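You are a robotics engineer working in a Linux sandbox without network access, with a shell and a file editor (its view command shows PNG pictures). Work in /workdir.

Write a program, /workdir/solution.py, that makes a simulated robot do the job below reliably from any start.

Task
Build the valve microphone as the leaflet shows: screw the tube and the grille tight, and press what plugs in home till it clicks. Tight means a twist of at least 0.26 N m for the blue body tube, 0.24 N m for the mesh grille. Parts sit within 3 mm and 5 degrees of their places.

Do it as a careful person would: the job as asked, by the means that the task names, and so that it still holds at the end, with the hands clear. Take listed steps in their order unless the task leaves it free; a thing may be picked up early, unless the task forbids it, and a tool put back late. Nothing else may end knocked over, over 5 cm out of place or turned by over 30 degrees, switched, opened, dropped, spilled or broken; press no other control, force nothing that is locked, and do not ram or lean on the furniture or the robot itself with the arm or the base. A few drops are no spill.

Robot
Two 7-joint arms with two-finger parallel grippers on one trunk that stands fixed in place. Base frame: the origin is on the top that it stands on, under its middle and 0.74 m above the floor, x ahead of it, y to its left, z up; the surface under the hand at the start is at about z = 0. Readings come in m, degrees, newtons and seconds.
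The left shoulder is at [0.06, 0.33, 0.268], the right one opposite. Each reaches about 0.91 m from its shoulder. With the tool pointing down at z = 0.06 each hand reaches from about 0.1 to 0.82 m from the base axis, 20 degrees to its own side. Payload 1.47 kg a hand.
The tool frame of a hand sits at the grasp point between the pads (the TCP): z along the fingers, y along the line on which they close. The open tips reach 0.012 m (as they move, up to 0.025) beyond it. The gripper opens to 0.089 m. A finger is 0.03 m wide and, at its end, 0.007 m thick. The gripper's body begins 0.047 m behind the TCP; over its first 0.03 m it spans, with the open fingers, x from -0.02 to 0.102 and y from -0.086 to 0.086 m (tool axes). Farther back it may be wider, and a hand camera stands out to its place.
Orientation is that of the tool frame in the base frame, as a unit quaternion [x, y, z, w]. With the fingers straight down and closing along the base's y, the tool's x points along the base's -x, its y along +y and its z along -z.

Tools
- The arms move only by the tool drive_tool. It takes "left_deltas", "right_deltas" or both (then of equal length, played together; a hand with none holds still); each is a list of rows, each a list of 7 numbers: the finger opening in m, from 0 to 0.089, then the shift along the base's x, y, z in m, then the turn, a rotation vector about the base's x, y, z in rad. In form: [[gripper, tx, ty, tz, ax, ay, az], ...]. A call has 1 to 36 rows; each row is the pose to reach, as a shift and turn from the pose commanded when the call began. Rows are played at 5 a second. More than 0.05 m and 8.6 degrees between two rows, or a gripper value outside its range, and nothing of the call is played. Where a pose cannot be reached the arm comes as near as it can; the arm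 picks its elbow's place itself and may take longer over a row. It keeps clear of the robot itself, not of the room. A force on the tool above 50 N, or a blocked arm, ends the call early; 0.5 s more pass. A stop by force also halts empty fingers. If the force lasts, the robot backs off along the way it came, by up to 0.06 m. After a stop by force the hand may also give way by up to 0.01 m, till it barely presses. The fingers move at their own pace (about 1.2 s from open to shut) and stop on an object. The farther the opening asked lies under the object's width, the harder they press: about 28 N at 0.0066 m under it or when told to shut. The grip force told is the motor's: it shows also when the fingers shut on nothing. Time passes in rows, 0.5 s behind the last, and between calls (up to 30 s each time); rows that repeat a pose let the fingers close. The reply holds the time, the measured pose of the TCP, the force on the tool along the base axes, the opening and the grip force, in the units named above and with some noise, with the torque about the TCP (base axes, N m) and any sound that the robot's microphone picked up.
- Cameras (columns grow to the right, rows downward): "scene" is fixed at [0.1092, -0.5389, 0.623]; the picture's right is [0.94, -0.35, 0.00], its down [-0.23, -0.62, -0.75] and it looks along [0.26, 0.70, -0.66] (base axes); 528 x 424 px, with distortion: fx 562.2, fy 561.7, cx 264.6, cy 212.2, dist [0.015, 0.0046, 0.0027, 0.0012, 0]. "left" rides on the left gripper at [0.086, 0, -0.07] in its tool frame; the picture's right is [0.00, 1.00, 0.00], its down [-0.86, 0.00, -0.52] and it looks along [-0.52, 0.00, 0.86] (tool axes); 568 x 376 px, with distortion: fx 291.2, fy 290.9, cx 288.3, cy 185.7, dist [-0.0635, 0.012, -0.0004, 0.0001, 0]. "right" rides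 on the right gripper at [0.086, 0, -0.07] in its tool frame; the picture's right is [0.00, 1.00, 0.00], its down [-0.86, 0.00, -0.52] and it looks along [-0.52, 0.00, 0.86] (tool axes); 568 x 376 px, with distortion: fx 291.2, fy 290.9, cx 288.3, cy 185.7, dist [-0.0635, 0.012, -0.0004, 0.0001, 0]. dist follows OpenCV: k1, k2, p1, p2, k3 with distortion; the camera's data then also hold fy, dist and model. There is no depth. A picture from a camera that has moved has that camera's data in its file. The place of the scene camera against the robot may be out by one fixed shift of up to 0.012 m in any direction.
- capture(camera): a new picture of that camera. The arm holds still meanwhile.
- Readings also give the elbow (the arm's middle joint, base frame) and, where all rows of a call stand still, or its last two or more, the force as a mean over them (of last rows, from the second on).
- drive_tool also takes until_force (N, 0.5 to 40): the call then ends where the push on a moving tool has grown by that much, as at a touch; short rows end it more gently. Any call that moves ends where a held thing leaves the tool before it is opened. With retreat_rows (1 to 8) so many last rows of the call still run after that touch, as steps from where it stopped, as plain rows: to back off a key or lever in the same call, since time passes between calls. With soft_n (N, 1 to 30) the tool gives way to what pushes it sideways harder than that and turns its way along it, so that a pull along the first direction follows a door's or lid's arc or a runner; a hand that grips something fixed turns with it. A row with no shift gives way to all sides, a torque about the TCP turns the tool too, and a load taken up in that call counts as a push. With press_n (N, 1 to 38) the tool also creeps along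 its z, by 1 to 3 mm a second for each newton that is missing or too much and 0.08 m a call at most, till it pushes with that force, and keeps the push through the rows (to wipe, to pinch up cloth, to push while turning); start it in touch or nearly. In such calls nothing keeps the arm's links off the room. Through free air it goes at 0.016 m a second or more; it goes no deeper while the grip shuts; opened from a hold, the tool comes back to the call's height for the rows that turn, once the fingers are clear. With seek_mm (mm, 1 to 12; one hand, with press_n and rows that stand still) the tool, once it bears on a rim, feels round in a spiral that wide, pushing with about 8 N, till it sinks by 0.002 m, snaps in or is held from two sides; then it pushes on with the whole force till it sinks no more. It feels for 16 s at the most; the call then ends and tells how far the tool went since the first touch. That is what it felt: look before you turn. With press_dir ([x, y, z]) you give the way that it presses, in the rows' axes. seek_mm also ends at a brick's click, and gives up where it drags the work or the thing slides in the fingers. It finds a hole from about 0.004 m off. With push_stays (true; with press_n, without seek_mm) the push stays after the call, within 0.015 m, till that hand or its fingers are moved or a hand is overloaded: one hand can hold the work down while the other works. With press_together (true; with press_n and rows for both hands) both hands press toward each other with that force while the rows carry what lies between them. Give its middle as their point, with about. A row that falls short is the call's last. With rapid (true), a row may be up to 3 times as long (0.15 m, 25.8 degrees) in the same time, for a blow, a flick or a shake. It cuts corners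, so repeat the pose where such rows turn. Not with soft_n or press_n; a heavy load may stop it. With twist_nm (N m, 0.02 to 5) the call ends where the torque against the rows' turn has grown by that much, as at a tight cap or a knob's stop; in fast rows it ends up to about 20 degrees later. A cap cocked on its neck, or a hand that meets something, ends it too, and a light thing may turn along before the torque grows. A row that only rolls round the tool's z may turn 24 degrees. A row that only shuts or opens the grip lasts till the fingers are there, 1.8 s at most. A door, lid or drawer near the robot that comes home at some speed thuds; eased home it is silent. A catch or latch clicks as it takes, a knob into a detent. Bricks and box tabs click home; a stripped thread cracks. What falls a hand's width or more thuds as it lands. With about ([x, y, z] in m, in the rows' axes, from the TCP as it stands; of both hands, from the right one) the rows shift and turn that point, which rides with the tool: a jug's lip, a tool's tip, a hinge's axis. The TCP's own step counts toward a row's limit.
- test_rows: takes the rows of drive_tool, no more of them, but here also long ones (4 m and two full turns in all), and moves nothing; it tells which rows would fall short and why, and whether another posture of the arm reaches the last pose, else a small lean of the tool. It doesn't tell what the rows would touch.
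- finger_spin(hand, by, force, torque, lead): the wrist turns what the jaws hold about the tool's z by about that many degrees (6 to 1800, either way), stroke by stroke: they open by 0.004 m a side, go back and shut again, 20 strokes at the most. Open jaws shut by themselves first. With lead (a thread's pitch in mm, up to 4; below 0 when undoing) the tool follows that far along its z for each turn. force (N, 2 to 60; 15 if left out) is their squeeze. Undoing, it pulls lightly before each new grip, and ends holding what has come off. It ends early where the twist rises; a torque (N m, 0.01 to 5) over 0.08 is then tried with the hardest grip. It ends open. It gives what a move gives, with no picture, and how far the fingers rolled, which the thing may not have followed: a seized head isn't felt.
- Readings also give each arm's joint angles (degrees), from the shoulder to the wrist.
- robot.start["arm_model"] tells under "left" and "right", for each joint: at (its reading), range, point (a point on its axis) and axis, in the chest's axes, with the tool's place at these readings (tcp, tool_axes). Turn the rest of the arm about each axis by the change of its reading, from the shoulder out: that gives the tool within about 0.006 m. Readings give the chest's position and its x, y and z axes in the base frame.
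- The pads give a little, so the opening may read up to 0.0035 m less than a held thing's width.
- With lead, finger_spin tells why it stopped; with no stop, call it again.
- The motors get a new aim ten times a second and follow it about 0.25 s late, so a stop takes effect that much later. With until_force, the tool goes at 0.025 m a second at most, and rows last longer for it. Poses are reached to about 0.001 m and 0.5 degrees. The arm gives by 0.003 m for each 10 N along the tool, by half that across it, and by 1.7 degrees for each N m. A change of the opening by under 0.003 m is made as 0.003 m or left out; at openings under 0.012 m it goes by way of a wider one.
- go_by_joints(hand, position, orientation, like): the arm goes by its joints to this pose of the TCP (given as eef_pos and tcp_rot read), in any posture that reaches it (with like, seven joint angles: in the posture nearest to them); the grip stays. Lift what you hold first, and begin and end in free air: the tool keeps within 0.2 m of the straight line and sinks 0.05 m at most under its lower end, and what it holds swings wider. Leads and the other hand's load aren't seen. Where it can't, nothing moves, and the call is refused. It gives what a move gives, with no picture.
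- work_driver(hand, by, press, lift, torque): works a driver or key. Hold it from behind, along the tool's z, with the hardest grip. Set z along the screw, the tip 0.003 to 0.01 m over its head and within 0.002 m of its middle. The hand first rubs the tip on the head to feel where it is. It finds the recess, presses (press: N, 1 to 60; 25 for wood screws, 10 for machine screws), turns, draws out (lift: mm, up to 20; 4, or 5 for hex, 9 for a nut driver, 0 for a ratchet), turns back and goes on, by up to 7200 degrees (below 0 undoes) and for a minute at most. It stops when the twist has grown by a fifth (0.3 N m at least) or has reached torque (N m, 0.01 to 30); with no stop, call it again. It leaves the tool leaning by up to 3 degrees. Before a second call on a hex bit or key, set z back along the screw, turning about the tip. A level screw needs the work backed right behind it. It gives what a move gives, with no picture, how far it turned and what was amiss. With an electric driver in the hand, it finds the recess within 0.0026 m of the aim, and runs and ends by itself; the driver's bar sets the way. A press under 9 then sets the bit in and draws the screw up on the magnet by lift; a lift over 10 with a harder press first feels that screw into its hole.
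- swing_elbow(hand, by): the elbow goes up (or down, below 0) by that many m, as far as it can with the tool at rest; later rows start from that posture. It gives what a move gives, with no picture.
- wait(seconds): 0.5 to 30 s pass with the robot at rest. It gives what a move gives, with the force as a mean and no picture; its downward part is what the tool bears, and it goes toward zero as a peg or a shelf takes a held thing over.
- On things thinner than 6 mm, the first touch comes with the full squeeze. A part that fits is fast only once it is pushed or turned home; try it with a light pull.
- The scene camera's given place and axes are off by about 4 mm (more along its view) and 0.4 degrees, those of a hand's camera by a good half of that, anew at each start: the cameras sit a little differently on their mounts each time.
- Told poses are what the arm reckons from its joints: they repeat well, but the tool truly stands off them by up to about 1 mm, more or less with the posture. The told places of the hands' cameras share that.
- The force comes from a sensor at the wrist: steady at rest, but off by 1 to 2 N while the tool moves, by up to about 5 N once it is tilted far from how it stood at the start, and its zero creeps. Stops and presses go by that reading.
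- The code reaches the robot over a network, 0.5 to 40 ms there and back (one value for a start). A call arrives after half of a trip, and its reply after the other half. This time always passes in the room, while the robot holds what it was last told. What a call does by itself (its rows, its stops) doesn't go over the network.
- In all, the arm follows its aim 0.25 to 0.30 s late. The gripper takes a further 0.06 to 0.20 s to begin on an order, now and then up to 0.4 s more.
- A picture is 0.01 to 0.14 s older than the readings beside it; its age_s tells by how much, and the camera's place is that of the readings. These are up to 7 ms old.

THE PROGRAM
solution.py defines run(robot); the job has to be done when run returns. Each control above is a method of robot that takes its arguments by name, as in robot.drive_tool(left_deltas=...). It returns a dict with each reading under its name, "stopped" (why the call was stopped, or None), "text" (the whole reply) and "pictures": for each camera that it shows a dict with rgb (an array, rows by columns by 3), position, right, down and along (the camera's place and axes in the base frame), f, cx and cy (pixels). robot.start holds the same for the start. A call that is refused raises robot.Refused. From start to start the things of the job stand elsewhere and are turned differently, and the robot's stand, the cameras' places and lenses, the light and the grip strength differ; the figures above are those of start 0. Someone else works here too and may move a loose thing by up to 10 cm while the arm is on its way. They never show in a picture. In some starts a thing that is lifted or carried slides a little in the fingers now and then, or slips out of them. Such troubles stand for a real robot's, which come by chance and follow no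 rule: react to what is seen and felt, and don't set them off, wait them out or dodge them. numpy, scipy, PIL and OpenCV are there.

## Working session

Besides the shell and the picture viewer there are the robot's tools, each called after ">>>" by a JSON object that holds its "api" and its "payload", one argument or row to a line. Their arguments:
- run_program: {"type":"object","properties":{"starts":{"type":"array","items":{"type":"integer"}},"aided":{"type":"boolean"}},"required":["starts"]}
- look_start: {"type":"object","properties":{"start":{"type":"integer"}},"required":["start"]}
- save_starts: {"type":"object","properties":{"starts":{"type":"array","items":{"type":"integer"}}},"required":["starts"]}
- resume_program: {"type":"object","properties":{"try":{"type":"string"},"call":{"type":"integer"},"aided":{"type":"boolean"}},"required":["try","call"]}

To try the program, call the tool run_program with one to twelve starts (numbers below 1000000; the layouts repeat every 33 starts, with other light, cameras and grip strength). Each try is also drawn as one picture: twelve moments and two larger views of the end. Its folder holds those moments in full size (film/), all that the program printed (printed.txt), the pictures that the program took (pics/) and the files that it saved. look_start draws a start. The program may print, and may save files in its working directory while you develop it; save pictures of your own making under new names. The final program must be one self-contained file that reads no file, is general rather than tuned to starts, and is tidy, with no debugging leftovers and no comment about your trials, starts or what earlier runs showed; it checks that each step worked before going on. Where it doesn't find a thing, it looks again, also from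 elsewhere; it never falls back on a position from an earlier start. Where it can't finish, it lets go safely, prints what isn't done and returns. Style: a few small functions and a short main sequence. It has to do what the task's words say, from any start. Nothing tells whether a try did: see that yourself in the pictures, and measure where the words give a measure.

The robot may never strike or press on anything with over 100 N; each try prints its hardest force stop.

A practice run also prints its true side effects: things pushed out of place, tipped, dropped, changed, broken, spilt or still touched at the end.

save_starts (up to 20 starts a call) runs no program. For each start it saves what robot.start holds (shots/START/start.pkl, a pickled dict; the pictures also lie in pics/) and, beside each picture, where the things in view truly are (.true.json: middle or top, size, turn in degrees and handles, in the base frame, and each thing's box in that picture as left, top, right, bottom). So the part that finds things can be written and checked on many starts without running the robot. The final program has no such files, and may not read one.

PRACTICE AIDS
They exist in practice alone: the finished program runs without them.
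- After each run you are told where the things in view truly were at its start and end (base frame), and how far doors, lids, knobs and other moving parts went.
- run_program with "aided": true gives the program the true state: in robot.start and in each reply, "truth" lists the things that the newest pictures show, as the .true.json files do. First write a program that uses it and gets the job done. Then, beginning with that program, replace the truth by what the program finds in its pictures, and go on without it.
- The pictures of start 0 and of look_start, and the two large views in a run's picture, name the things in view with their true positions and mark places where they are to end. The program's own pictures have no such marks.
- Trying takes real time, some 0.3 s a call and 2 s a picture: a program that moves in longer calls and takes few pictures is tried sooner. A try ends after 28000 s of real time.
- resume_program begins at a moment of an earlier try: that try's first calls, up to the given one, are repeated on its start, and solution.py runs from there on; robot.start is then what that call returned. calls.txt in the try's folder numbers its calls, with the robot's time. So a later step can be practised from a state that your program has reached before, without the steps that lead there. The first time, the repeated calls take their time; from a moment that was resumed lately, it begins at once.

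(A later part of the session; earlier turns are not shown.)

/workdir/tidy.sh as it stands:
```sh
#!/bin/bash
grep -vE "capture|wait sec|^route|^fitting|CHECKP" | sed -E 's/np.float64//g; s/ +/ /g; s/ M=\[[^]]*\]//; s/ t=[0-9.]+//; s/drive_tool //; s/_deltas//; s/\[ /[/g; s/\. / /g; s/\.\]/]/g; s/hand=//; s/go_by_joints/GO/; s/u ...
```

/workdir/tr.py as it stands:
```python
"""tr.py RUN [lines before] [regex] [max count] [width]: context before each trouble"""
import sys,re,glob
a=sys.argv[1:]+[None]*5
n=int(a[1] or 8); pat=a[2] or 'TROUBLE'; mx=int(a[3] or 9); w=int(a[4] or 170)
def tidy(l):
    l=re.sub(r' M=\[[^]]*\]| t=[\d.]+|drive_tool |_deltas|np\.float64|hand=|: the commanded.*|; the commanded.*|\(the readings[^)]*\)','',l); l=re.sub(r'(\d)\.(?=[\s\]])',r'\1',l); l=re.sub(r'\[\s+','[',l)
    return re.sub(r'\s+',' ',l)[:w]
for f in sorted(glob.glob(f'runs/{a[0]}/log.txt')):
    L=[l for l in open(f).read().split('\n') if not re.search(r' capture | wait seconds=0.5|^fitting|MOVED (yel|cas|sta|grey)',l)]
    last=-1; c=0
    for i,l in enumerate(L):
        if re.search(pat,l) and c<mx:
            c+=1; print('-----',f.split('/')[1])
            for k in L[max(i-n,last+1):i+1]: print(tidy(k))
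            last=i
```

>>> {"api": "run_program", "payload": {
  "starts": [19,20,23,30,32,9,15,16,17,22,24,25],
  "aided": true
}}

```text
start 19: the program ran to its end; ended at 3097 s after 1823 calls; force stops 0; side effects: none; picture: runs/037_start19/film.png
truly, at the start (base frame, m): microphone base middle [0.245, 0.218, 0.042], turned -95.0 degrees; rubber ring middle [0.384, 0.459, 0.013], turned 24.0 degrees; brass ring middle [0.233, 0.08, 0.01], turned -154.0 degrees; copper transformer middle [0.29, 0.541, 0.012], turned 99.0 degrees; glass valve middle [0.245, 0.592, 0.008], turned 156.0 degrees; circuit board middle [0.369, 0.515, 0.013], turned 81.0 degrees; blue body tube middle [0.333, 0.065, 0.035], turned 64.0 degrees; gold capsule middle [0.32, -0.164, 0.015], turned -161.0 degrees; mesh grille middle [0.284, -0.078, 0.036], turned -91.0 degrees; metal post middle [0.37, -0.047, 0.072], turned -90.0 degrees; pop screen middle [0.37, -0.13, 0.062], turned -90.0 degrees; beige parts board middle [0.327, 0.43, 0.011], turned -86.0 degrees; purple parts board middle [0.31, -0.055, 0.017], turned -90.0 degrees; microphone leaflet middle [0.594, 0.212, 0.133], turned -79.0 degrees; teal t-shirt middle [0.614, 0.682, 0.048], its own corners (two of the hem, then the upper outer ends) [[0.52, 0.674, 0.008], [0.625, 0.701, 0.006], [0.534, 0.553, 0.016], [0.545, 0.742, 0.005]], the middle of its top edge [0.725, 0.65, 0.009], 12% lying open; yellow sock middle [0.353, 0.84, 0.021], its own corners (two of the hem, then the upper outer ends) [[0.286, 0.816, 0.005], [0.371, 0.805, 0.026], [0.366, 0.854, 0.006], [0.381, 0.899, 0.009]], the middle of its top edge [0.325, 0.872, 0.03], 32% lying open
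truly, at the end (base frame, m): microphone base middle [0.277, 0.216, 0.042], turned -98.0 degrees; rubber ring middle [0.277, 0.216, 0.065], turned -37.0 degrees; blue body tube middle [0.277, 0.216, 0.117], turned -118.0 degrees; metal post middle [0.42, 0.141, 0.004], turned -172.0 degrees; pop screen middle [0.37, -0.13, 0.062], turned -90.0 degrees; purple parts board middle [0.31, -0.055, 0.017], turned -90.0 degrees; microphone leaflet middle [0.594, 0.212, 0.133], turned -79.0 degrees; cassette case middle [0.665, -0.15, 0.009], turned -84.0 degrees; cassette case middle [0.663, -0.154, 0.026], turned -93.0 degrees; green parts board middle [0.37, -0.12, -0.218], turned -90.0 degrees; beige parts board middle [0.327, 0.43, 0.011], turned -86.0 degrees
transformer: the transformer or the base doesn't show where it should
capacitor: the capacitor is not where it was
capacitor: the fingers did not close on the capacitor as they should
valve: the right arm did not get where it should
post: the post did not click home
post: the post did not click home
post: the post slipped from the fingers
post: no hand can bring the post to its place
post: no hand can bring the post to its place
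gave up on the post

start 20: the program ran to its end; ended at 2035 s after 1302 calls; force stops 0; side effects: none; picture: runs/037_start20/film.png
truly, at the start (base frame, m): microphone base middle [0.212, 0.221, 0.042], turned 175.0 degrees; rubber ring middle [0.305, 0.51, 0.013], turned 83.0 degrees; brass ring middle [0.362, 0.115, 0.004], turned 11.0 degrees; copper transformer middle [0.308, 0.422, 0.016], turned 83.0 degrees; red capacitor middle [0.316, 0.341, 0.014], turned 104.0 degrees; glass valve middle [0.215, 0.581, 0.008], turned -156.0 degrees; circuit board middle [0.376, 0.494, 0.009], turned 147.0 degrees; blue body tube middle [0.203, 0.064, 0.035], turned 15.0 degrees; gold capsule middle [0.282, -0.128, 0.015], turned 168.0 degrees; metal post middle [0.32, -0.047, 0.072], turned -90.0 degrees; pop screen middle [0.32, -0.13, 0.062], turned -90.0 degrees; microphone leaflet middle [0.556, 0.21, 0.133], turned -86.0 degrees; cassette case middle [0.613, -0.154, 0.026], turned -93.0 degrees; teal t-shirt middle [0.564, 0.682, 0.048], its own corners (two of the hem, then the upper outer ends) [[0.47, 0.674, 0.008], [0.575, 0.701, 0.006], [0.484, 0.553, 0.016], [0.495, 0.742, 0.005]], the middle of its top edge [0.675, 0.65, 0.009], 12% lying open; beige parts board middle [0.26, 0.435, 0.011], turned -90.0 degrees; purple parts board middle [0.26, -0.055, 0.017], turned -90.0 degrees
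truly, at the end (base frame, m): microphone base middle [0.245, 0.219, 0.042], turned -180.0 degrees; rubber ring middle [0.245, 0.218, 0.065], turned -1.0 degrees; brass ring middle [0.246, 0.219, 0.152], turned 5.0 degrees; blue body tube middle [0.245, 0.219, 0.117], turned 177.0 degrees; mesh grille middle [0.245, 0.219, 0.189], turned -99.0 degrees; metal post middle [0.245, 0.275, 0.077], turned 1.0 degrees; pop screen middle [0.245, 0.275, 0.177], turned 179.0 degrees; teal t-shirt middle [0.564, 0.682, 0.048], its own corners (two of the hem, then the upper outer ends) [[0.47, 0.674, 0.008], [0.575, 0.701, 0.006], [0.484, 0.553, 0.016], [0.495, 0.742, 0.005]], the middle of its top edge [0.675, 0.65, 0.009], 12% lying open; cream basket middle [0.572, 0.8, 0.04], turned -90.0 degrees; grey basket middle [0.175, 0.922, 0.035], turned -90.0 degrees; beige parts board middle [0.26, 0.435, 0.011], turned -90.0 degrees
capsule: the capsule is not where it was
finished 1300 calls 204 s cpu

start 23: the program ran to its end; ended at 1736 s after 1115 calls; force stops 0; side effects: none; picture: runs/037_start23/film.png
truly, at the start (base frame, m): microphone base middle [0.204, -0.111, 0.042], turned -171.0 degrees; rubber ring middle [0.293, 0.149, 0.013], turned -117.0 degrees; brass ring middle [0.247, -0.289, 0.013], turned -15.0 degrees; copper transformer middle [0.357, -0.01, 0.007], turned -37.0 degrees; red capacitor middle [0.413, 0.168, 0.006], turned -120.0 degrees; glass valve middle [0.2, 0.195, 0.037], turned -90.0 degrees; circuit board middle [0.237, 0.068, 0.013], turned -4.0 degrees; blue body tube middle [0.348, -0.241, 0.035], turned 76.0 degrees; gold capsule middle [0.223, -0.381, 0.015], turned 56.0 degrees; metal post middle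 [0.32, -0.347, 0.072], turned -90.0 degrees; pop screen middle [0.32, -0.43, 0.062], turned -90.0 degrees; microphone leaflet middle [0.541, -0.106, 0.133], turned -79.0 degrees; cassette case middle [0.613, -0.454, 0.026], turned -93.0 degrees; cassette case middle [0.615, -0.45, 0.009], turned -84.0 degrees; purple parts board middle [0.26, -0.355, 0.017], turned -90.0 degrees; cassette case middle [0.61, -0.61, 0.009], turned -102.0 degrees
truly, at the end (base frame, m): microphone base middle [0.23, -0.112, 0.042], turned -170.0 degrees; rubber ring middle [0.23, -0.113, 0.065], turned 64.0 degrees; brass ring middle [0.231, -0.113, 0.152], turned -33.0 degrees; blue body tube middle [0.23, -0.112, 0.117], turned -25.0 degrees; mesh grille middle [0.23, -0.112, 0.189], turned -8.0 degrees; metal post middle [0.221, -0.057, 0.077], turned 10.0 degrees; pop screen middle [0.221, -0.057, 0.177], turned 9.0 degrees; cassette case middle [0.61, -0.61, 0.009], turned -102.0 degrees
finished 1115 calls 151 s cpu

start 30: the program ran to its end; ended at 1848 s after 1157 calls; force stops 0; side effects: none; picture: runs/037_start30/film.png
truly, at the start (base frame, m): microphone base middle [0.218, 0.199, 0.042], turned -150.0 degrees; rubber ring middle [0.331, 0.446, 0.013], turned -152.0 degrees; brass ring middle [0.25, 0.02, 0.013], turned -90.0 degrees; copper transformer middle [0.286, 0.361, 0.016], turned 144.0 degrees; red capacitor middle [0.285, 0.329, 0.014], turned -140.0 degrees; circuit board middle [0.404, 0.485, 0.012], turned -60.0 degrees; blue body tube middle [0.411, 0.037, 0.035], turned -133.0 degrees; gold capsule middle [0.324, -0.225, 0.006], turned -128.0 degrees; mesh grille middle [0.288, -0.127, 0.036], turned 143.0 degrees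; metal post middle [0.37, -0.047, 0.072], turned -90.0 degrees; pop screen middle [0.37, -0.13, 0.062], turned -90.0 degrees; beige parts board middle [0.31, 0.435, 0.011], turned -90.0 degrees; purple parts board middle [0.31, -0.055, 0.017], turned -90.0 degrees; teal t-shirt middle [0.614, 0.682, 0.048], its own corners (two of the hem, then the upper outer ends) [[0.52, 0.674, 0.008], [0.625, 0.701, 0.006], [0.534, 0.553, 0.016], [0.545, 0.742, 0.005]], the middle of its top edge [0.725, 0.65, 0.009], 12% lying open; microphone leaflet middle [0.627, 0.188, 0.133], turned -92.0 degrees; yellow sock middle [0.353, 0.84, 0.021], its own corners (two of the hem, then the upper outer ends) [[0.286, 0.816, 0.005], [0.371, 0.805, 0.026], [0.366, 0.854, 0.006], [0.381, 0.899, 0.009]], the middle of its top edge [0.325, 0.872, 0.03], 32% lying open
truly, at the end (base frame, m): microphone base middle [0.228, 0.191, 0.042], turned -149.0 degrees; rubber ring middle [0.227, 0.19, 0.065], turned -119.0 degrees; brass ring middle [0.228, 0.192, 0.152], turned 174.0 degrees; blue body tube middle [0.228, 0.191, 0.117], turned 3.0 degrees; mesh grille middle [0.228, 0.191, 0.189], turned -5.0 degrees; metal post middle [0.199, 0.239, 0.077], turned -150.0 degrees; pop screen middle [0.199, 0.239, 0.177], turned -150.0 degrees; teal t-shirt middle [0.614, 0.682, 0.048], its own corners (two of the hem, then the upper outer ends) [[0.52, 0.674, 0.008], [0.625, 0.701, 0.006], [0.534, 0.553, 0.016], [0.545, 0.742, 0.005]], the middle of its top edge [0.725, 0.65, 0.009], 12% lying open; cream basket middle [0.622, 0.8, 0.04], turned -90.0 degrees; beige parts board middle [0.31, 0.435, 0.011], turned -90.0 degrees
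finished 1151 calls 179 s cpu

start 32: the program ran to its end; ended at 2243 s after 1369 calls; force stops 0; side effects: none; picture: runs/037_start32/film.png
truly, at the start (base frame, m): microphone base middle [0.208, 0.212, 0.042], turned -173.0 degrees; rubber ring middle [0.367, 0.524, 0.01], turned -24.0 degrees; brass ring middle [0.2, 0.02, 0.013], turned -90.0 degrees; copper transformer middle [0.269, 0.429, 0.016], turned 127.0 degrees; red capacitor middle [0.272, 0.549, 0.005], turned 85.0 degrees; circuit board middle [0.351, 0.395, 0.013], turned -34.0 degrees; blue body tube middle [0.335, 0.057, 0.035], turned 162.0 degrees; gold capsule middle [0.227, -0.076, 0.015], turned -170.0 degrees; mesh grille middle [0.2, -0.135, 0.042], turned -90.0 degrees; metal post middle [0.32, -0.047, 0.072], turned -90.0 degrees; pop screen middle [0.32, -0.13, 0.062], turned -90.0 degrees; microphone leaflet middle [0.527, 0.208, 0.133], turned -95.0 degrees; beige parts board middle [0.26, 0.435, 0.011], turned -90.0 degrees; cassette case middle [0.613, -0.154, 0.026], turned -93.0 degrees; purple parts board middle [0.26, -0.055, 0.017], turned -90.0 degrees; cassette case middle [0.615, -0.15, 0.009], turned -84.0 degrees
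truly, at the end (base frame, m): microphone base middle [0.194, 0.171, 0.042], turned -174.0 degrees; rubber ring middle [0.194, 0.171, 0.065], turned 169.0 degrees; brass ring middle [0.194, 0.171, 0.152], turned -49.0 degrees; blue body tube middle [0.194, 0.171, 0.117], turned 17.0 degrees; mesh grille middle [0.194, 0.171, 0.189], turned 24.0 degrees; metal post middle [0.188, 0.226, 0.077], turned -174.0 degrees; pop screen middle [0.188, 0.226, 0.177], turned -173.0 degrees; yellow sock middle [0.303, 0.84, 0.021], its own corners (two of the hem, then the upper outer ends) [[0.236, 0.816, 0.005], [0.321, 0.805, 0.026], [0.316, 0.854, 0.006], [0.331, 0.899, 0.009]], the middle of its top edge [0.275, 0.872, 0.03], 32% lying open; teal t-shirt middle [0.564, 0.682, 0.048], its own corners (two of the hem, then the upper outer ends) [[0.47, 0.674, 0.008], [0.575, 0.701, 0.006], [0.484, 0.553, 0.016], [0.495, 0.742, 0.005]], the middle of its top edge [0.675, 0.65, 0.009], 12% lying open; cream basket middle [0.572, 0.8, 0.04], turned -90.0 degrees; grey basket middle [0.175, 0.922, 0.035], turned -90.0 degrees; yellow sock middle [0.304, 0.992, 0.026], its own corners (two of the hem, then the upper outer ends) [[0.264, 0.947, 0.005], [0.311, 1.032, 0.015], [0.292, 1.055, 0.006], [0.349, 1.034, 0.01]], the middle of its top edge [0.328, 0.958, 0.023], 28% lying open; red t-shirt middle [0.576, 0.934, 0.05], its own corners (two of the hem, then the upper outer ends) [[0.675, 0.891, 0.006], [0.643, 0.909, 0.005], [0.673, 0.973, 0.034], [0.672, 0.959, 0.008]], the middle of its top edge [0.517, 0.955, 0.083], 12% lying open; beige parts board middle [0.26, 0.435, 0.011], turned -90.0 degrees; stage towel middle [0.06, 0.905, 0.027], its own corners [[0.036, 0.969, 0.007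], [0.193, 0.928, 0.015], [0.176, 0.796, 0.007], [-0.04, 0.815, 0.06]], 35% lying open
base: the base or a part on it is not where it was
circuit board: the circuit board slipped from the fingers
grille: the grille did not get tight
finished 1365 calls 269 s cpu

start 9: the program ran to its end; ended at 1659 s after 1016 calls; force stops 0; side effects: none; picture: runs/037_start9/film.png
truly, at the start (base frame, m): microphone base middle [0.279, -0.06, 0.042], turned 97.0 degrees; rubber ring middle [0.306, 0.235, 0.013], turned 71.0 degrees; brass ring middle [0.239, -0.206, 0.013], turned -90.0 degrees; red capacitor middle [0.424, 0.292, 0.006], turned 106.0 degrees; glass valve middle [0.25, 0.245, 0.037], turned -90.0 degrees; circuit board middle [0.23, 0.078, 0.01], turned 64.0 degrees; blue body tube middle [0.345, -0.232, 0.035], turned 71.0 degrees; gold capsule middle [0.297, -0.342, 0.015], turned -168.0 degrees; mesh grille middle [0.318, -0.463, 0.027], turned 102.0 degrees; metal post middle [0.37, -0.297, 0.072], turned -90.0 degrees; pop screen middle [0.37, -0.38, 0.062], turned -90.0 degrees; purple parts board middle [0.31, -0.305, 0.017], turned -90.0 degrees; beige parts board middle [0.31, 0.185, 0.011], turned -90.0 degrees; microphone leaflet middle [0.573, -0.066, 0.133], turned -86.0 degrees; cassette case middle [0.663, -0.404, 0.026], turned -93.0 degrees; cassette case middle [0.665, -0.4, 0.009], turned -84.0 degrees
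truly, at the end (base frame, m): microphone base middle [0.277, -0.059, 0.042], turned 100.0 degrees; rubber ring middle [0.276, -0.06, 0.065], turned 66.0 degrees; brass ring middle [0.277, -0.059, 0.152], turned 26.0 degrees; blue body tube middle [0.277, -0.059, 0.117], turned 49.0 degrees; mesh grille middle [0.277, -0.059, 0.189], turned -104.0 degrees; metal post middle [0.332, -0.049, 0.077], turned -80.0 degrees; pop screen middle [0.332, -0.049, 0.177], turned -79.0 degrees; yellow sock middle [0.354, 0.742, 0.026], its own corners (two of the hem, then the upper outer ends) [[0.314, 0.697, 0.005], [0.361, 0.782, 0.015], [0.342, 0.805, 0.006], [0.399, 0.784, 0.01]], the middle of its top edge [0.378, 0.708, 0.023], 28% lying open; yellow sock middle [0.353, 0.59, 0.021], its own corners (two of the hem, then the upper outer ends) [[0.286, 0.566, 0.005], [0.371, 0.555, 0.026], [0.366, 0.604, 0.006], [0.381, 0.649, 0.009]], the middle of its top edge [0.325, 0.622, 0.03], 32% lying open; grey basket middle [0.225, 0.672, 0.035], turned -90.0 degrees; stage towel middle [0.11, 0.655, 0.027], its own corners [[0.086, 0.719, 0.007], [0.243, 0.678, 0.015], [0.226, 0.546, 0.007], [0.01, 0.564, 0.06]], 35% lying open; red t-shirt middle [0.626, 0.684, 0.05], its own corners (two of the hem, then the upper outer ends) [[0.725, 0.64, 0.006], [0.692, 0.659, 0.005], [0.723, 0.723, 0.034], [0.722, 0.709, 0.008]], the middle of its top edge [0.567, 0.705, 0.083], 12% lying open
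finished 1016 calls 146 s cpu

start 15: the program ran to its end; ended at 1777 s after 1111 calls; force stops 0; side effects: mk screen is still touched; picture: runs/037_start15/film.png
truly, at the start (base frame, m): microphone base middle [0.239, -0.035, 0.042], turned 68.0 degrees; rubber ring middle [0.396, 0.229, 0.013], turned -179.0 degrees; brass ring middle [0.256, -0.21, 0.013], turned -74.0 degrees; copper transformer middle [0.327, 0.157, 0.016], turned 158.0 degrees; red capacitor middle [0.372, 0.066, 0.005], turned -120.0 degrees; circuit board middle [0.418, 0.14, 0.011], turned -128.0 degrees; blue body tube middle [0.366, -0.207, 0.035], turned -6.0 degrees; gold capsule middle [0.247, -0.419, 0.015], turned -102.0 degrees; mesh grille middle [0.317, -0.321, 0.036], turned 85.0 degrees; metal post middle [0.37, -0.297, 0.072], turned -90.0 degrees; pop screen middle [0.37, -0.38, 0.062], turned -90.0 degrees; beige parts board middle [0.31, 0.185, 0.011], turned -90.0 degrees; microphone leaflet middle [0.62, -0.026, 0.133], turned -89.0 degrees; purple parts board middle [0.31, -0.305, 0.017], turned -90.0 degrees; teal t-shirt middle [0.614, 0.432, 0.048], its own corners (two of the hem, then the upper outer ends) [[0.52, 0.424, 0.008], [0.625, 0.451, 0.006], [0.533, 0.303, 0.016], [0.545, 0.492, 0.005]], the middle of its top edge [0.724, 0.4, 0.009], 12% lying open
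truly, at the end (base frame, m): microphone base middle [0.238, -0.035, 0.042], turned 70.0 degrees; rubber ring middle [0.238, -0.034, 0.065], turned 163.0 degrees; brass ring middle [0.238, -0.034, 0.152], turned -171.0 degrees; circuit board middle [0.238, -0.035, 0.125], turned -110.0 degrees; blue body tube middle [0.238, -0.035, 0.117], turned -106.0 degrees; mesh grille middle [0.324, -0.322, 0.035], turned -7.0 degrees; metal post middle [0.37, -0.297, 0.072], turned -90.0 degrees; pop screen middle [0.372, -0.38, 0.062], turned -91.0 degrees; purple parts board middle [0.31, -0.305, 0.017], turned -90.0 degrees; yellow sock middle [0.354, 0.742, 0.026], its own corners (two of the hem, then the upper outer ends) [[0.314, 0.697, 0.005], [0.361, 0.782, 0.015], [0.342, 0.805, 0.006], [0.399, 0.784, 0.01]], the middle of its top edge [0.378, 0.708, 0.023], 28% lying open; yellow sock middle [0.353, 0.59, 0.021], its own corners (two of the hem, then the upper outer ends) [[0.286, 0.566, 0.005], [0.371, 0.555, 0.026], [0.366, 0.604, 0.006], [0.381, 0.649, 0.009]], the middle of its top edge [0.325, 0.622, 0.03], 32% lying open; grey basket middle [0.225, 0.672, 0.035], turned -90.0 degrees; cassette case middle [0.663, -0.404, 0.026], turned -93.0 degrees; cassette case middle [0.665, -0.4, 0.009], turned -84.0 degrees; red t-shirt middle [0.626, 0.684, 0.05], its own corners (two of the hem, then the upper outer ends) [[0.725, 0.64, 0.006], [0.692, 0.659, 0.005], [0.723, 0.723, 0.034], [0.722, 0.709, 0.008]], the middle of its top edge [0.567, 0.705, 0.083], 12% lying open; cassette case middle [0.66, -0.56, 0.009], turned -102.0 degrees
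grille: the left hand met something on its way
grille: the fingers did not close on the grille as they should
grille: the right hand met something on its way
grille: the right hand met something on its way
grille: the right hand met something on its way
gave up on the grille

start 16: the program ran to its end; ended at 1646 s after 1060 calls; force stops 0; side effects: none; picture: runs/037_start16/film.png
truly, at the start (base frame, m): microphone base middle [0.365, -0.037, 0.042], turned -17.0 degrees; rubber ring middle [0.417, 0.246, 0.013], turned 129.0 degrees; brass ring middle [0.282, -0.192, 0.013], turned -163.0 degrees; copper transformer middle [0.301, 0.171, 0.016], turned -29.0 degrees; red capacitor middle [0.3, 0.205, 0.014], turned -34.0 degrees; glass valve middle [0.263, 0.274, 0.017], turned -128.0 degrees; circuit board middle [0.428, 0.137, 0.01], turned 66.0 degrees; blue body tube middle [0.379, -0.189, 0.035], turned -136.0 degrees; gold capsule middle [0.268, -0.474, 0.006], turned 102.0 degrees; mesh grille middle [0.317, -0.386, 0.036], turned -98.0 degrees; metal post middle [0.37, -0.297, 0.072], turned -90.0 degrees; pop screen middle [0.37, -0.38, 0.062], turned -90.0 degrees; beige parts board middle [0.317, 0.19, 0.011], turned -88.0 degrees; purple parts board middle [0.31, -0.305, 0.017], turned -90.0 degrees; microphone leaflet middle [0.613, -0.05, 0.133], turned -91.0 degrees; teal t-shirt middle [0.614, 0.432, 0.048], its own corners (two of the hem, then the upper outer ends) [[0.52, 0.424, 0.008], [0.625, 0.451, 0.006], [0.533, 0.303, 0.016], [0.545, 0.492, 0.005]], the middle of its top edge [0.724, 0.4, 0.009], 12% lying open
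truly, at the end (base frame, m): microphone base middle [0.362, -0.036, 0.042], turned -19.0 degrees; rubber ring middle [0.363, -0.036, 0.065], turned -166.0 degrees; brass ring middle [0.363, -0.036, 0.152], turned 65.0 degrees; blue body tube middle [0.362, -0.036, 0.117], turned -172.0 degrees; mesh grille middle [0.362, -0.036, 0.189], turned -51.0 degrees; metal post middle [0.345, -0.089, 0.077], turned 161.0 degrees; pop screen middle [0.345, -0.089, 0.177], turned -19.0 degrees; yellow sock middle [0.353, 0.59, 0.021], its own corners (two of the hem, then the upper outer ends) [[0.286, 0.566, 0.005], [0.371, 0.555, 0.026], [0.366, 0.604, 0.006], [0.381, 0.649, 0.009]], the middle of its top edge [0.325, 0.622, 0.03], 32% lying open; grey basket middle [0.225, 0.672, 0.035], turned -90.0 degrees; stage towel middle [0.11, 0.655, 0.027], its own corners [[0.086, 0.719, 0.007], [0.243, 0.678, 0.015], [0.226, 0.546, 0.007], [0.01, 0.564, 0.06]], 35% lying open
finished 1060 calls 120 s cpu

start 17: the program ran to its end; ended at 1893 s after 1208 calls; force stops 0; side effects: none; picture: runs/037_start17/film.png
truly, at the start (base frame, m): microphone base middle [0.292, -0.052, 0.042], turned -88.0 degrees; rubber ring middle [0.213, 0.087, 0.01], turned -75.0 degrees; brass ring middle [0.332, -0.177, 0.012], turned 82.0 degrees; copper transformer middle [0.311, 0.164, 0.016], turned -92.0 degrees; red capacitor middle [0.415, 0.032, 0.006], turned 130.0 degrees; glass valve middle [0.266, 0.341, 0.008], turned 178.0 degrees; circuit board middle [0.306, 0.255, 0.013], turned 49.0 degrees; blue body tube middle [0.42, -0.048, 0.026], turned 65.0 degrees; gold capsule middle [0.307, -0.385, 0.015], turned 23.0 degrees; mesh grille middle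 [0.25, -0.385, 0.042], turned -90.0 degrees; metal post middle [0.37, -0.297, 0.072], turned -90.0 degrees; pop screen middle [0.37, -0.38, 0.062], turned -90.0 degrees; microphone leaflet middle [0.596, -0.041, 0.133], turned -90.0 degrees; beige parts board middle [0.31, 0.185, 0.011], turned -90.0 degrees; purple parts board middle [0.31, -0.305, 0.017], turned -90.0 degrees; teal t-shirt middle [0.614, 0.432, 0.048], its own corners (two of the hem, then the upper outer ends) [[0.52, 0.424, 0.008], [0.625, 0.451, 0.006], [0.533, 0.303, 0.016], [0.545, 0.492, 0.005]], the middle of its top edge [0.724, 0.4, 0.009], 12% lying open
truly, at the end (base frame, m): microphone base middle [0.292, -0.052, 0.042], turned -89.0 degrees; rubber ring middle [0.291, -0.052, 0.065], turned -1.0 degrees; brass ring middle [0.292, -0.051, 0.152], turned -146.0 degrees; blue body tube middle [0.292, -0.052, 0.117], turned 82.0 degrees; mesh grille middle [0.292, -0.052, 0.189], turned -49.0 degrees; metal post middle [0.236, -0.053, 0.077], turned 91.0 degrees; pop screen middle [0.236, -0.053, 0.177], turned 92.0 degrees; grey basket middle [0.225, 0.672, 0.035], turned -90.0 degrees
valve: the valve slipped from the fingers
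capsule: the capsule is not where it was
finished 1206 calls 172 s cpu

start 22: the program ran to its end; ended at 1775 s after 1116 calls; force stops 0; side effects: none; picture: runs/037_start22/film.png
truly, at the start (base frame, m): microphone base middle [0.256, -0.055, 0.042], turned -136.0 degrees; rubber ring middle [0.35, 0.248, 0.013], turned 56.0 degrees; brass ring middle [0.25, -0.23, 0.013], turned -90.0 degrees; copper transformer middle [0.321, 0.083, 0.016], turned 101.0 degrees; red capacitor middle [0.284, 0.151, 0.014], turned 91.0 degrees; glass valve middle [0.267, 0.327, 0.008], turned 62.0 degrees; circuit board middle [0.365, 0.195, 0.018], turned -2.0 degrees; blue body tube middle [0.501, -0.25, 0.025], turned 173.0 degrees; gold capsule middle [0.305, -0.368, 0.015], turned 158.0 degrees; mesh grille middle [0.29, -0.479, 0.027], turned -165.0 degrees; metal post middle [0.37, -0.297, 0.072], turned -90.0 degrees; pop screen middle [0.37, -0.38, 0.062], turned -90.0 degrees; microphone leaflet middle [0.626, -0.109, 0.133], turned -93.0 degrees; beige parts board middle [0.31, 0.185, 0.011], turned -90.0 degrees; purple parts board middle [0.31, -0.305, 0.017], turned -90.0 degrees; cassette case middle [0.663, -0.404, 0.026], turned -93.0 degrees
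truly, at the end (base frame, m): microphone base middle [0.255, -0.055, 0.042], turned -135.0 degrees; rubber ring middle [0.255, -0.055, 0.065], turned -92.0 degrees; brass ring middle [0.254, -0.055, 0.152], turned 123.0 degrees; blue body tube middle [0.255, -0.055, 0.117], turned 81.0 degrees; mesh grille middle [0.255, -0.055, 0.189], turned 53.0 degrees; metal post middle [0.215, -0.015, 0.077], turned 45.0 degrees; pop screen middle [0.215, -0.015, 0.177], turned 46.0 degrees; grey basket middle [0.225, 0.672, 0.035], turned -90.0 degrees; stage towel middle [0.11, 0.655, 0.027], its own corners [[0.086, 0.719, 0.007], [0.243, 0.678, 0.015], [0.226, 0.546, 0.007], [0.01, 0.564, 0.06]], 35% lying open
finished 1115 calls 146 s cpu

start 24: the program ran to its end; ended at 1881 s after 1204 calls; force stops 0; side effects: none; picture: runs/037_start24/film.png
truly, at the start (base frame, m): microphone base middle [0.251, -0.039, 0.042], turned 18.0 degrees; rubber ring middle [0.404, 0.197, 0.013], turned -109.0 degrees; brass ring middle [0.412, -0.036, 0.004], turned -36.0 degrees; copper transformer middle [0.212, 0.087, 0.016], turned -16.0 degrees; red capacitor middle [0.298, 0.201, 0.014], turned 54.0 degrees; glass valve middle [0.253, 0.306, 0.008], turned 83.0 degrees; circuit board middle [0.372, 0.301, 0.009], turned 138.0 degrees; blue body tube middle [0.366, -0.2, 0.035], turned -1.0 degrees; gold capsule middle [0.342, -0.471, 0.006], turned 14.0 degrees; mesh grille middle [0.26, -0.538, 0.026], turned -7.0 degrees; metal post middle [0.37, -0.297, 0.072], turned -90.0 degrees; pop screen middle [0.37, -0.38, 0.062], turned -90.0 degrees; purple parts board middle [0.31, -0.305, 0.017], turned -90.0 degrees; microphone leaflet middle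 [0.614, -0.028, 0.133], turned -90.0 degrees; beige parts board middle [0.31, 0.185, 0.011], turned -90.0 degrees
truly, at the end (base frame, m): microphone base middle [0.249, -0.037, 0.042], turned 15.0 degrees; rubber ring middle [0.248, -0.036, 0.065], turned 13.0 degrees; brass ring middle [0.249, -0.036, 0.152], turned 141.0 degrees; blue body tube middle [0.249, -0.037, 0.117], turned 47.0 degrees; mesh grille middle [0.249, -0.037, 0.189], turned -94.0 degrees; metal post middle [0.264, -0.091, 0.077], turned 16.0 degrees; pop screen middle [0.264, -0.091, 0.177], turned 15.0 degrees; yellow sock middle [0.354, 0.742, 0.026], its own corners (two of the hem, then the upper outer ends) [[0.314, 0.697, 0.005], [0.361, 0.782, 0.015], [0.342, 0.805, 0.006], [0.399, 0.784, 0.01]], the middle of its top edge [0.378, 0.708, 0.023], 28% lying open; yellow sock middle [0.353, 0.59, 0.021], its own corners (two of the hem, then the upper outer ends) [[0.286, 0.566, 0.005], [0.371, 0.555, 0.026], [0.366, 0.604, 0.006], [0.381, 0.649, 0.009]], the middle of its top edge [0.325, 0.622, 0.03], 32% lying open; grey basket middle [0.225, 0.672, 0.035], turned -90.0 degrees; stage towel middle [0.11, 0.655, 0.027], its own corners [[0.086, 0.719, 0.007], [0.243, 0.678, 0.015], [0.226, 0.546, 0.007], [0.01, 0.564, 0.06]], 35% lying open; red t-shirt middle [0.626, 0.684, 0.05], its own corners (two of the hem, then the upper outer ends) [[0.725, 0.64, 0.006], [0.692, 0.659, 0.005], [0.723, 0.723, 0.034], [0.722, 0.709, 0.008]], the middle of its top edge [0.567, 0.705, 0.083], 12% lying open
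circuit board: the circuit board did not go in
finished 1202 calls 144 s cpu

start 25: the program ran to its end; ended at 1759 s after 1129 calls; force stops 0; side effects: mk post is still touched; mk screen is still touched; picture: runs/037_start25/film.png
truly, at the start (base frame, m): microphone base middle [0.269, -0.065, 0.042], turned -83.0 degrees; rubber ring middle [0.359, 0.075, 0.011], turned 71.0 degrees; brass ring middle [0.267, -0.233, 0.013], turned -24.0 degrees; copper transformer middle [0.295, 0.237, 0.016], turned -129.0 degrees; red capacitor middle [0.373, 0.226, 0.014], turned -103.0 degrees; glass valve middle [0.281, 0.363, 0.008], turned 73.0 degrees; circuit board middle [0.362, 0.286, 0.011], turned -155.0 degrees; blue body tube middle [0.375, -0.188, 0.035], turned -33.0 degrees; gold capsule middle [0.318, -0.478, 0.006], turned -42.0 degrees; mesh grille middle [0.314, -0.367, 0.036], turned -97.0 degrees; metal post middle [0.37, -0.297, 0.072], turned -90.0 degrees; pop screen middle [0.37, -0.38, 0.062], turned -90.0 degrees; microphone leaflet middle [0.576, -0.1, 0.133], turned -96.0 degrees; beige parts board middle [0.31, 0.185, 0.011], turned -90.0 degrees; purple parts board middle [0.31, -0.305, 0.017], turned -90.0 degrees; cassette case middle [0.663, -0.404, 0.026], turned -93.0 degrees
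truly, at the end (base frame, m): microphone base middle [0.269, -0.063, 0.042], turned -83.0 degrees; mesh grille middle [0.318, -0.367, 0.036], turned -5.0 degrees; metal post middle [0.371, -0.297, 0.072], turned -90.0 degrees; pop screen middle [0.372, -0.382, 0.062], turned -91.0 degrees; purple parts board middle [0.31, -0.305, 0.017], turned -90.0 degrees; microphone leaflet middle [0.576, -0.1, 0.133], turned -96.0 degrees; cassette case middle [0.663, -0.404, 0.026], turned -93.0 degrees; cassette case middle [0.665, -0.4, 0.009], turned -84.0 degrees; cassette case middle [0.66, -0.56, 0.009], turned -102.0 degrees
grille: the right hand met something on its way
grille: the right hand met something on its way
grille: the right hand met something on its way
grille: the left hand met something on its way
grille: the left hand met something on its way
gave up on the grille
```

```bash
cd /workdir; python tr.py 037_start25 14 TROUBLE 2 200 | ./tidy.sh 200; python tr.py 037_start15 12 TROUBLE 2 200 | ./tidy.sh 200
```

```text
----- 037_start25
 #850 GO right -> p=[319.6 -344 170 ] F=[-0.4 -0.1 0 ] w=38.4 g=0.1 q=[-12 -41 8 161 6 60 -94] dq=1 
 #851 GO right -> p=[320 -344.4 132.4] F=[-0.2 -0.2 0.2] w=38.4 g=0.1 q=[-11 -36 9 165 7 51 -94] dq=1 
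 #852 right=3x[61 0 0 0 0 0 0] -> p=[319.8 -344.1 133.1] F=[-0.43 -0.06 0.1 ] w=60.4 g=0.2 
seen grille 0.47 0.64 2 c=[318.1 -368 35.6] tilt=89.4 c=[317.9 -367.7 36.2] tilt=89.2 TRUE [318 -367 36] tilt=90 yaw=-5.0
choices grille ('right', (10.14), 1.91, (54, -90), 54)
 #855 right=4x[61 0.02 -0.09 20 0 0 0 ] uf=8 -> p=[319.7 -344.5 152.7] F=[-0.3 -0.1 0 ] w=60.4 g=0.1 
 #856 GO right -> p=[319.7 -344.5 152.6] F=[-0.4 0 0 ] w=60.4 g=0.0 q=[-11 -39 8 163 6 56 -94] dq=1 
 #857 GO right -> p=[319.3 -343.2 159.8] F=[-0.2 0 -0.1] w=60.4 g=0.0 q=[4 -40 -7 163 -6 57 -83] dq=1 
 #858 GO right -> p=[319.8 -342.5 151.9] F=[-0.4 0.4 0.2] w=60.4 g=0.2 q=[21 -42 -24 162 -19 58 -72] dq=0 
 #859 GO right -> p=[319.8 -342.4 151.9] F=[-0.2 -0.1 0.1] w=60.4 g=0.0 q=[23 -42 -26 162 -21 58 -71] dq=0 
 #860 right=8x[61 0.38 -1.16 -69.56 -0.15 0.03 -0.01] uf=8 -> p=[320 -343.7 82.5] F=[-0.3 -0.1 0.3] w=60.4 g=0.1 
seen grille 0.52 0.63 3 c=[317.9 -368 35.8] tilt=89.5 c=[317.9 -368.1 35.7] tilt=90.1 TRUE [318 -367 36] tilt=90 yaw=-5.0
 #863 right=3x[61 -0.24 0.03 -10.11 -0.02 0.02 -0.07] uf=8 -> p=[322.1 -343.2 81.3] F=[-0.4 0.2 0.5] w=60.4 g=0.3 stopped in row 3 (right hand): FORCE
TROUBLE the right hand met something on its way
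----- 037_start25
 #912 GO right -> p=[319.8 -344.2 219.6] F=[-0.3 0.1 0.1] w=60.4 g=0.0 q=[-9 -44 5 154 4 69 88] dq=1 
 #913 GO right -> p=[319.4 -344.1 152.6] F=[-0.2 0.8 0.7] w=60.4 g=0.0 q=[-12 -39 8 163 7 56 86] dq=1 
 #914 right=3x[61 0.27 0.35 -19.87 -0.16 -0.25 0.07] uf=8 -> p=[319.3 -344 133 ] F=[-0.3 0.3 0.3] w=60.4 g=0.0 
seen grille 0.59 0.61 2 c=[318.3 -367.1 35.6] tilt=90.6 c=[318.5 -366.9 35.5] tilt=90.5 TRUE [318 -367 36] tilt=90 yaw=-5.0
choices grille ('right', (9.73), 1.91, (54, 90), 54)
 #917 right=4x[61 -0.15 -0.08 20 0 0 0 ] uf=8 -> p=[319.6 -344 152.6] F=[-0.6 0.1 -0.1] w=60.4 g=0.1 
 #918 GO right -> p=[319.6 -343.9 152.4] F=[-0.5 0.1 -0.1] w=60.4 g=0.0 q=[-13 -40 10 163 8 56 85] dq=0 
 #919 GO right -> p=[319.5 -344.6 153.9] F=[-0.6 0 -0.1] w=60.4 g=0.1 q=[-20 -41 17 163 13 57 81] dq=0 
 #920 GO right -> p=[319.4 -345 151.9] F=[-0.5 0.1 -0.4] w=60.4 g=0.1 q=[-27 -42 23 163 19 58 76] dq=1 
 #921 GO right -> p=[320 -344.8 153.1] F=[-0.4 0 0.1] w=60.4 g=0.0 q=[-28 -42 25 162 20 58 75] dq=1 
 #922 right=9x[61 0.26 1.16 -70.22 -0.19 0.14 -0.06] uf=8 -> p=[320.2 -343.4 83.2] F=[-0.7 0.1 0.2] w=60.4 g=0.0 
seen grille 0.63 0.63 3 c=[318 -367.6 36.6] tilt=89.2 c=[318.1 -367.1 36.1] tilt=89.3 TRUE [318 -367 36] tilt=90 yaw=-5.0
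 #925 right=3x[61 -0.09 0.21 -10.1 -1.06 0 -0.36] uf=8 -> p=[323.2 -342.8 80.9] F=[-0.7 0.7 1.8] w=60.4 g=0.6 stopped in row 3 (right hand): FORCE
TROUBLE the right hand met something on its way
----- 037_start15
choices grille ('left', (11.67), 2.29, (54, -78), 54) ('right', (12.35), 2.29, (54, -78), 54)
 #819 GO left -> p=[300.2 -310.8 182.2] F=[0.6 -0.5 0.1] w=38.4 g=0.0 q=[65 49 4 53 7 78 27] dq=2 
 #820 GO left -> p=[319.1 -336.8 170.1] F=[0.8 -0.1 -0.2] w=38.4 g=0.1 q=[66 45 2 65 5 59 -32] dq=1 
 #821 GO left -> p=[318.6 -337.4 134.4] F=[0.4 0 -0.4] w=38.4 g=0.0 q=[66 47 3 68 5 54 -32] dq=2 
 #822 left=3x[66 0 0 0 0 0 0] -> p=[318.6 -337.5 133.4] F=[0.36 -0.05 -0.28] w=65.5 g=0.0 
seen grille 0.53 0.59 2 c=[321.4 -321.2 36.7] tilt=89.0 c=[321.6 -321.2 36.2] tilt=89.3 TRUE [321 -321 36] tilt=90 yaw=-6.0
choices grille ('left', (12.87), 1.62, (54, -78), 54)
 #825 left=3x[61 0 0 0 0 0 0] -> p=[318.6 -337.6 133.8] F=[0.55 -0.56 0.07] w=60.4 g=0.1 
 #826 left=7x[61 -0.08 -6.96 -57.27 1.84 -0.15 -0.58] uf=8 -> p=[318.7 -344.3 76.4] F=[0.6 -0.3 0.3] w=60.4 g=0.7 
seen grille 0.50 0.59 3 c=[321.3 -321.3 36.6] tilt=89.3 c=[321.3 -321.3 36.1] tilt=89.9 TRUE [321 -321 36] tilt=90 yaw=-6.0
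 #829 left=2x[61 -0.37 -1.97 -9.58 -0.34 0.14 -0.01] uf=8 -> p=[319.7 -347 76.2] F=[0.8 -0.2 -0.5] w=60.4 g=0.0 stopped in row 2 (left hand): FORCE
TROUBLE the left hand met something on its way
----- 037_start15
 #881 GO left -> p=[319.2 -334.8 220 ] F=[0.4 0.1 0.3] w=65.5 g=0.1 q=[67 45 -0 56 6 69 149] dq=1 
 #882 GO left -> p=[319.4 -334.6 154 ] F=[-0.2 0 -0.4] w=65.5 g=0.1 q=[67 46 -0 65 7 59 148] dq=1 
 #883 left=4x[66 -0.21 -3.9 -20.02 -0.1 -0.02 0.18] uf=8 -> p=[319.7 -338.1 133.3] F=[0.7 -0.1 -0.4] w=65.5 g=0.0 
seen grille 0.59 0.59 2 c=[321.2 -321.2 36.8] tilt=88.8 c=[321.3 -321.8 36.6] tilt=88.7 TRUE [321 -321 36] tilt=90 yaw=-6.0
choices grille ('left', (12.78), 1.62, (54, 78), 54)
 #886 left=3x[61 0 0 0 0 0 0] -> p=[319.7 -338.1 133.4] F=[0.8 -0.18 -0.3 ] w=60.4 g=0.0 
 #887 left=7x[61 -1.33 -6.63 -56.83 0.83 -0.08 -1.05] uf=8 -> p=[318.2 -344.9 76.5] F=[0.6 -0.4 -0.2] w=60.4 g=0.1 
seen grille 0.57 0.60 3 c=[321.1 -321.1 37.1] tilt=88.6 c=[321.1 -321.5 36.9] tilt=88.5 TRUE [321 -321 36] tilt=90 yaw=-6.0
 #890 left=2x[61 -0.18 -1.54 -9.59 0.31 -0.05 -0.09] uf=8 -> p=[318.9 -347.5 73.4] F=[-0.1 2.7 6.1] w=60.7 g=1.5 
 #891 left=15x[61 -1.22 -2.69 -26.05 0.51 0.6 0.01] uf=3.5 -> p=[318.4 -347.3 73.3] F=[0.1 0.1 0.7] w=60.4 g=0.1 stopped in row 2 (left hand): FORCE
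 #892 left=2x[61 0.02 0.33 1.69 0 0 0 ] -> p=[318.1 -345.8 74.6] F=[0.9 -0.4 -0.3] w=60.4 g=0.2 
 #893 left=3x[43 0 0 0 0 0 0] -> p=[318.2 -345.8 75 ] F=[0.68 -0.34 0.31] w=43.7 g=2.2 
TROUBLE the fingers did not close on the grille as they should
```

```bash
cd /workdir && export OMP_NUM_THREADS=1 OPENBLAS_NUM_THREADS=1; cat t24.py | head -30; cat t25.py | head -40; sed -n 1,60p src/20_parts.py | grep -n -A22 'purple board": \['; grep -n "CHECKPOINT" runs/037_start25/log.txt | tail -3; ls runs/037_start25/state*
```

```text
from devlib import *
import sys
def load_state(run,n=None):
    fs=sorted(glob.glob(f'runs/{run}/state*.pkl'),key=lambda f:int(re.search(r'state(\d+)',f).group(1)))
    f=[f for f in fs if n is None or int(re.search(r'state(\d+)',f).group(1))<=n][-1]
    st=pickle.load(open(f,'rb'))
    class R: start=st['start']
    b=Bench(R); b.places,b.fitted,b.clutter.bare=st['places'],st['fitted'],st['bare']; b.clutter.update([],b.shapes())
    for h,d in zip(b.hands,st['hands']): h.__dict__.update(d)
    return b
if __name__=='__main__':
    b=load_state('018_start5',130); h=b.hands[1]
    q=np.radians([3,23,-4,166,-102,-69,-87])
    B=h.arm.balls(q[None])[0]; tool,P,A=h.arm.chain(q[None])
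    print((P[0]*1000).round(0)); print(A[0])
    for p in B:
        d={n:Solid(placed(SHAPES[n],T)).distance(p[None])[0] for n,T in b.poses().items()}
        n=min(d,key=d.get); print((p*1000).round(0),n,round(d[n]*1000))
from t24 import *
import mic
def why(b,h,pose,opening,but,backs=(0,0.015,0.04,0.08),way=None):
    j,c=h.arm.solve(pose[None]); pts,m=cloud(round(opening/MM)); out=[f'strain {c[0]:.1f}']
    things={n:Solid(placed(SHAPES[n],T)).distance for n,T in b.poses().items() if n not in but}
    things.update(table=lambda p:p[...,2],clutter=b.clutter.distance,mast=Solid(MAST).distance)
    P=np.concatenate([apply(backed(pose,k,way),pts) for k in backs])+[0,0,0.0025]; M=np.tile(m,len(backs)); B=h.arm.balls(j)[0]
    for n,f in things.items():
        d=f(P); k=crowding(d[None],M)[0]; a=crowding(f(B)[None]-0.048,0.035)[0]
        if k>0.3: out.append(f'{n} {k:.1f} at {(pts[(d/M).argmin()%len(pts)]*1000).round()}')
        if a>0.3: out.append(f'{n}/arm {a:.1f}')
    return '; '.join(out)
def best_grasps(b,name,n=6):
    mic.RISKY=1e9
    T=b.places[name]; gs=top_grasps(name); P=T@np.array([g.pose for g in gs]); O=np.array([g.opening for g in gs]); ok=np.flatnonzero(P[:,2,2]<-0.4)
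    for h in b.hands:
        c=b.effort(h,P[ok],O[ok],(0,0.015,0.04,0.08),[name]); seen=set()
        for k in ok[np.argsort(c)]:
            if gs[k].kind not in seen and len(seen)<n: seen.add(gs[k].kind); print(h.side,gs[k].kind,round(gs[k].cost,1),why(b,h,P[k],O[k],[name]))
if __name__=='__main__':
    b=load_state('021')
    for n in ('transformer','capacitor','valve'): del b.places[n]
    print(b.places['circuit board']); best_grasps(b,'circuit board',4)
    v=rview('021',sorted(int(f[-8:-4]) for f in glob.glob('runs/021*/view*.pkl'))[4])
    im=v.raw[...,::-1].copy()
    cells=np.moveaxis(np.mgrid[:80,:180,:1],0,-1)[:,:,0]*0.01+[0,-0.9,0]
    for p in v.project(cells[b.clutter.depth>0]): cv2.circle(im,(int(p[0]),int(p[1])),1,(0,0,255),-1)
    cv2.imwrite('v/a.png',cv2.resize(im,None,fx=1.5,fy=1.5))
13:    "purple board": [bar("wood", 210, 250, 0, 8.5), bar("purple", 198, 238, 8, 9, rims=(1,)),
14-                     bar("wood", 14.6, 20.8, 9, 33, (8.4, 14.4), at=(60, 8)), rod("wood", 4.8, 9, 16, at=(-60, -5))],
15-    "tube": [rod("blue", 51.8, 0, 80, 45.4), rod("steel", 46.4, 80, 96, 38.8)],
16-    "pop screen": [bar("black", 14.6, 20.6, 0, 24, (8.4, 14.4)), rod("black", 81, -3.5, 3.5, axes=shift(z=0.0645) @ FACING)],
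17-    "post": [bar("mirror", 7.8, 13.9, 0, 125)],
18-    "grille": [rod("steel", 54.2, 0, 13.5, 46.9), rod("void", 46.9, 13, 13.5, rims=()), rod("mesh", 53, 13.5, 46, rims=()), rod("mesh", 53, 46, 55, top=50, rims=()),
19-               rod("mesh", 50, 55, 62, top=38.6, rims=()), rod("mesh", 38.6, 62, 66, top=14, rims=())],
20-    "circuit board": [bar("green", 1.6, 30, 0, 76), bar("white", 11.6, 22, 74.6, 88.6), rod("gold", 4.8, 88.6, 96)],
21-    "rubber ring": [rod("rubber", 55, 0, 6.5, 46)],
22-    "brass ring": [rod("brass", 56.4, 0, 6.4, 47.2)],
23-    "capsule": [rod("black", 11.8, 0, 10), rod("ivory", 32, -6, 6, axes=shift(z=0.025) @ FACING),
24-                rod("foil", 24.7, -6.1, 6.1, axes=shift(z=0.025) @ FACING)],
25-    "capacitor": [rod("gold", 6, 0, 6.6), rod("red", 10.5, 6.6, 42.6)],
26-    "transformer": [rod("gold", 8, 0, 6.5), rod("copper", 13.9, 6.5, 28.5)],
27-    "valve": [rod("gold", 10, 0, 6.5), rod("white", 16, 6.5, 15.5), rod("core", 10, 15.5, 42, rims=()),
28-              rod("steel", 13.4, 42, 47, rims=()), rod("steel", 13.4, 47, 52, top=6, rims=()),
29-              rod("glass", 16, 15.5, 47, rims=()), rod("glass", 16, 47, 54, top=7, rims=())],
30-}
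31-
32-DISCS = ("capsule", "pop screen")
33-HOLDERS = {"valve": ("beige board", -60, 60), "capacitor": ("beige board", -60, -7), "transformer": ("beige board", -60, -67),
34-           "circuit board": ("beige board", 50, -60), "capsule": ("purple board", -60, -5), "post": ("purple board", 60, 8),
35-           "pop screen": ("purple board", 60, -75)}
1025:== CHECKPOINT 749 held cpu=105
1056:== CHECKPOINT 772 presented cpu=109
1120:== CHECKPOINT 830 grille cpu=109
runs/037_start25/state111.pkl
runs/037_start25/state135.pkl
runs/037_start25/state160.pkl
runs/037_start25/state239.pkl
runs/037_start25/state265.pkl
runs/037_start25/state294.pkl
runs/037_start25/state347.pkl
runs/037_start25/state374.pkl
runs/037_start25/state405.pkl
runs/037_start25/state435.pkl
runs/037_start25/state457.pkl
runs/037_start25/state480.pkl
runs/037_start25/state503.pkl
runs/037_start25/state51.pkl
runs/037_start25/state527.pkl
runs/037_start25/state544.pkl
runs/037_start25/state595.pkl
runs/037_start25/state616.pkl
runs/037_start25/state645.pkl
runs/037_start25/state662.pkl
runs/037_start25/state684.pkl
runs/037_start25/state706.pkl
runs/037_start25/state724.pkl
runs/037_start25/state749.pkl
runs/037_start25/state772.pkl
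runs/037_start25/state830.pkl
```

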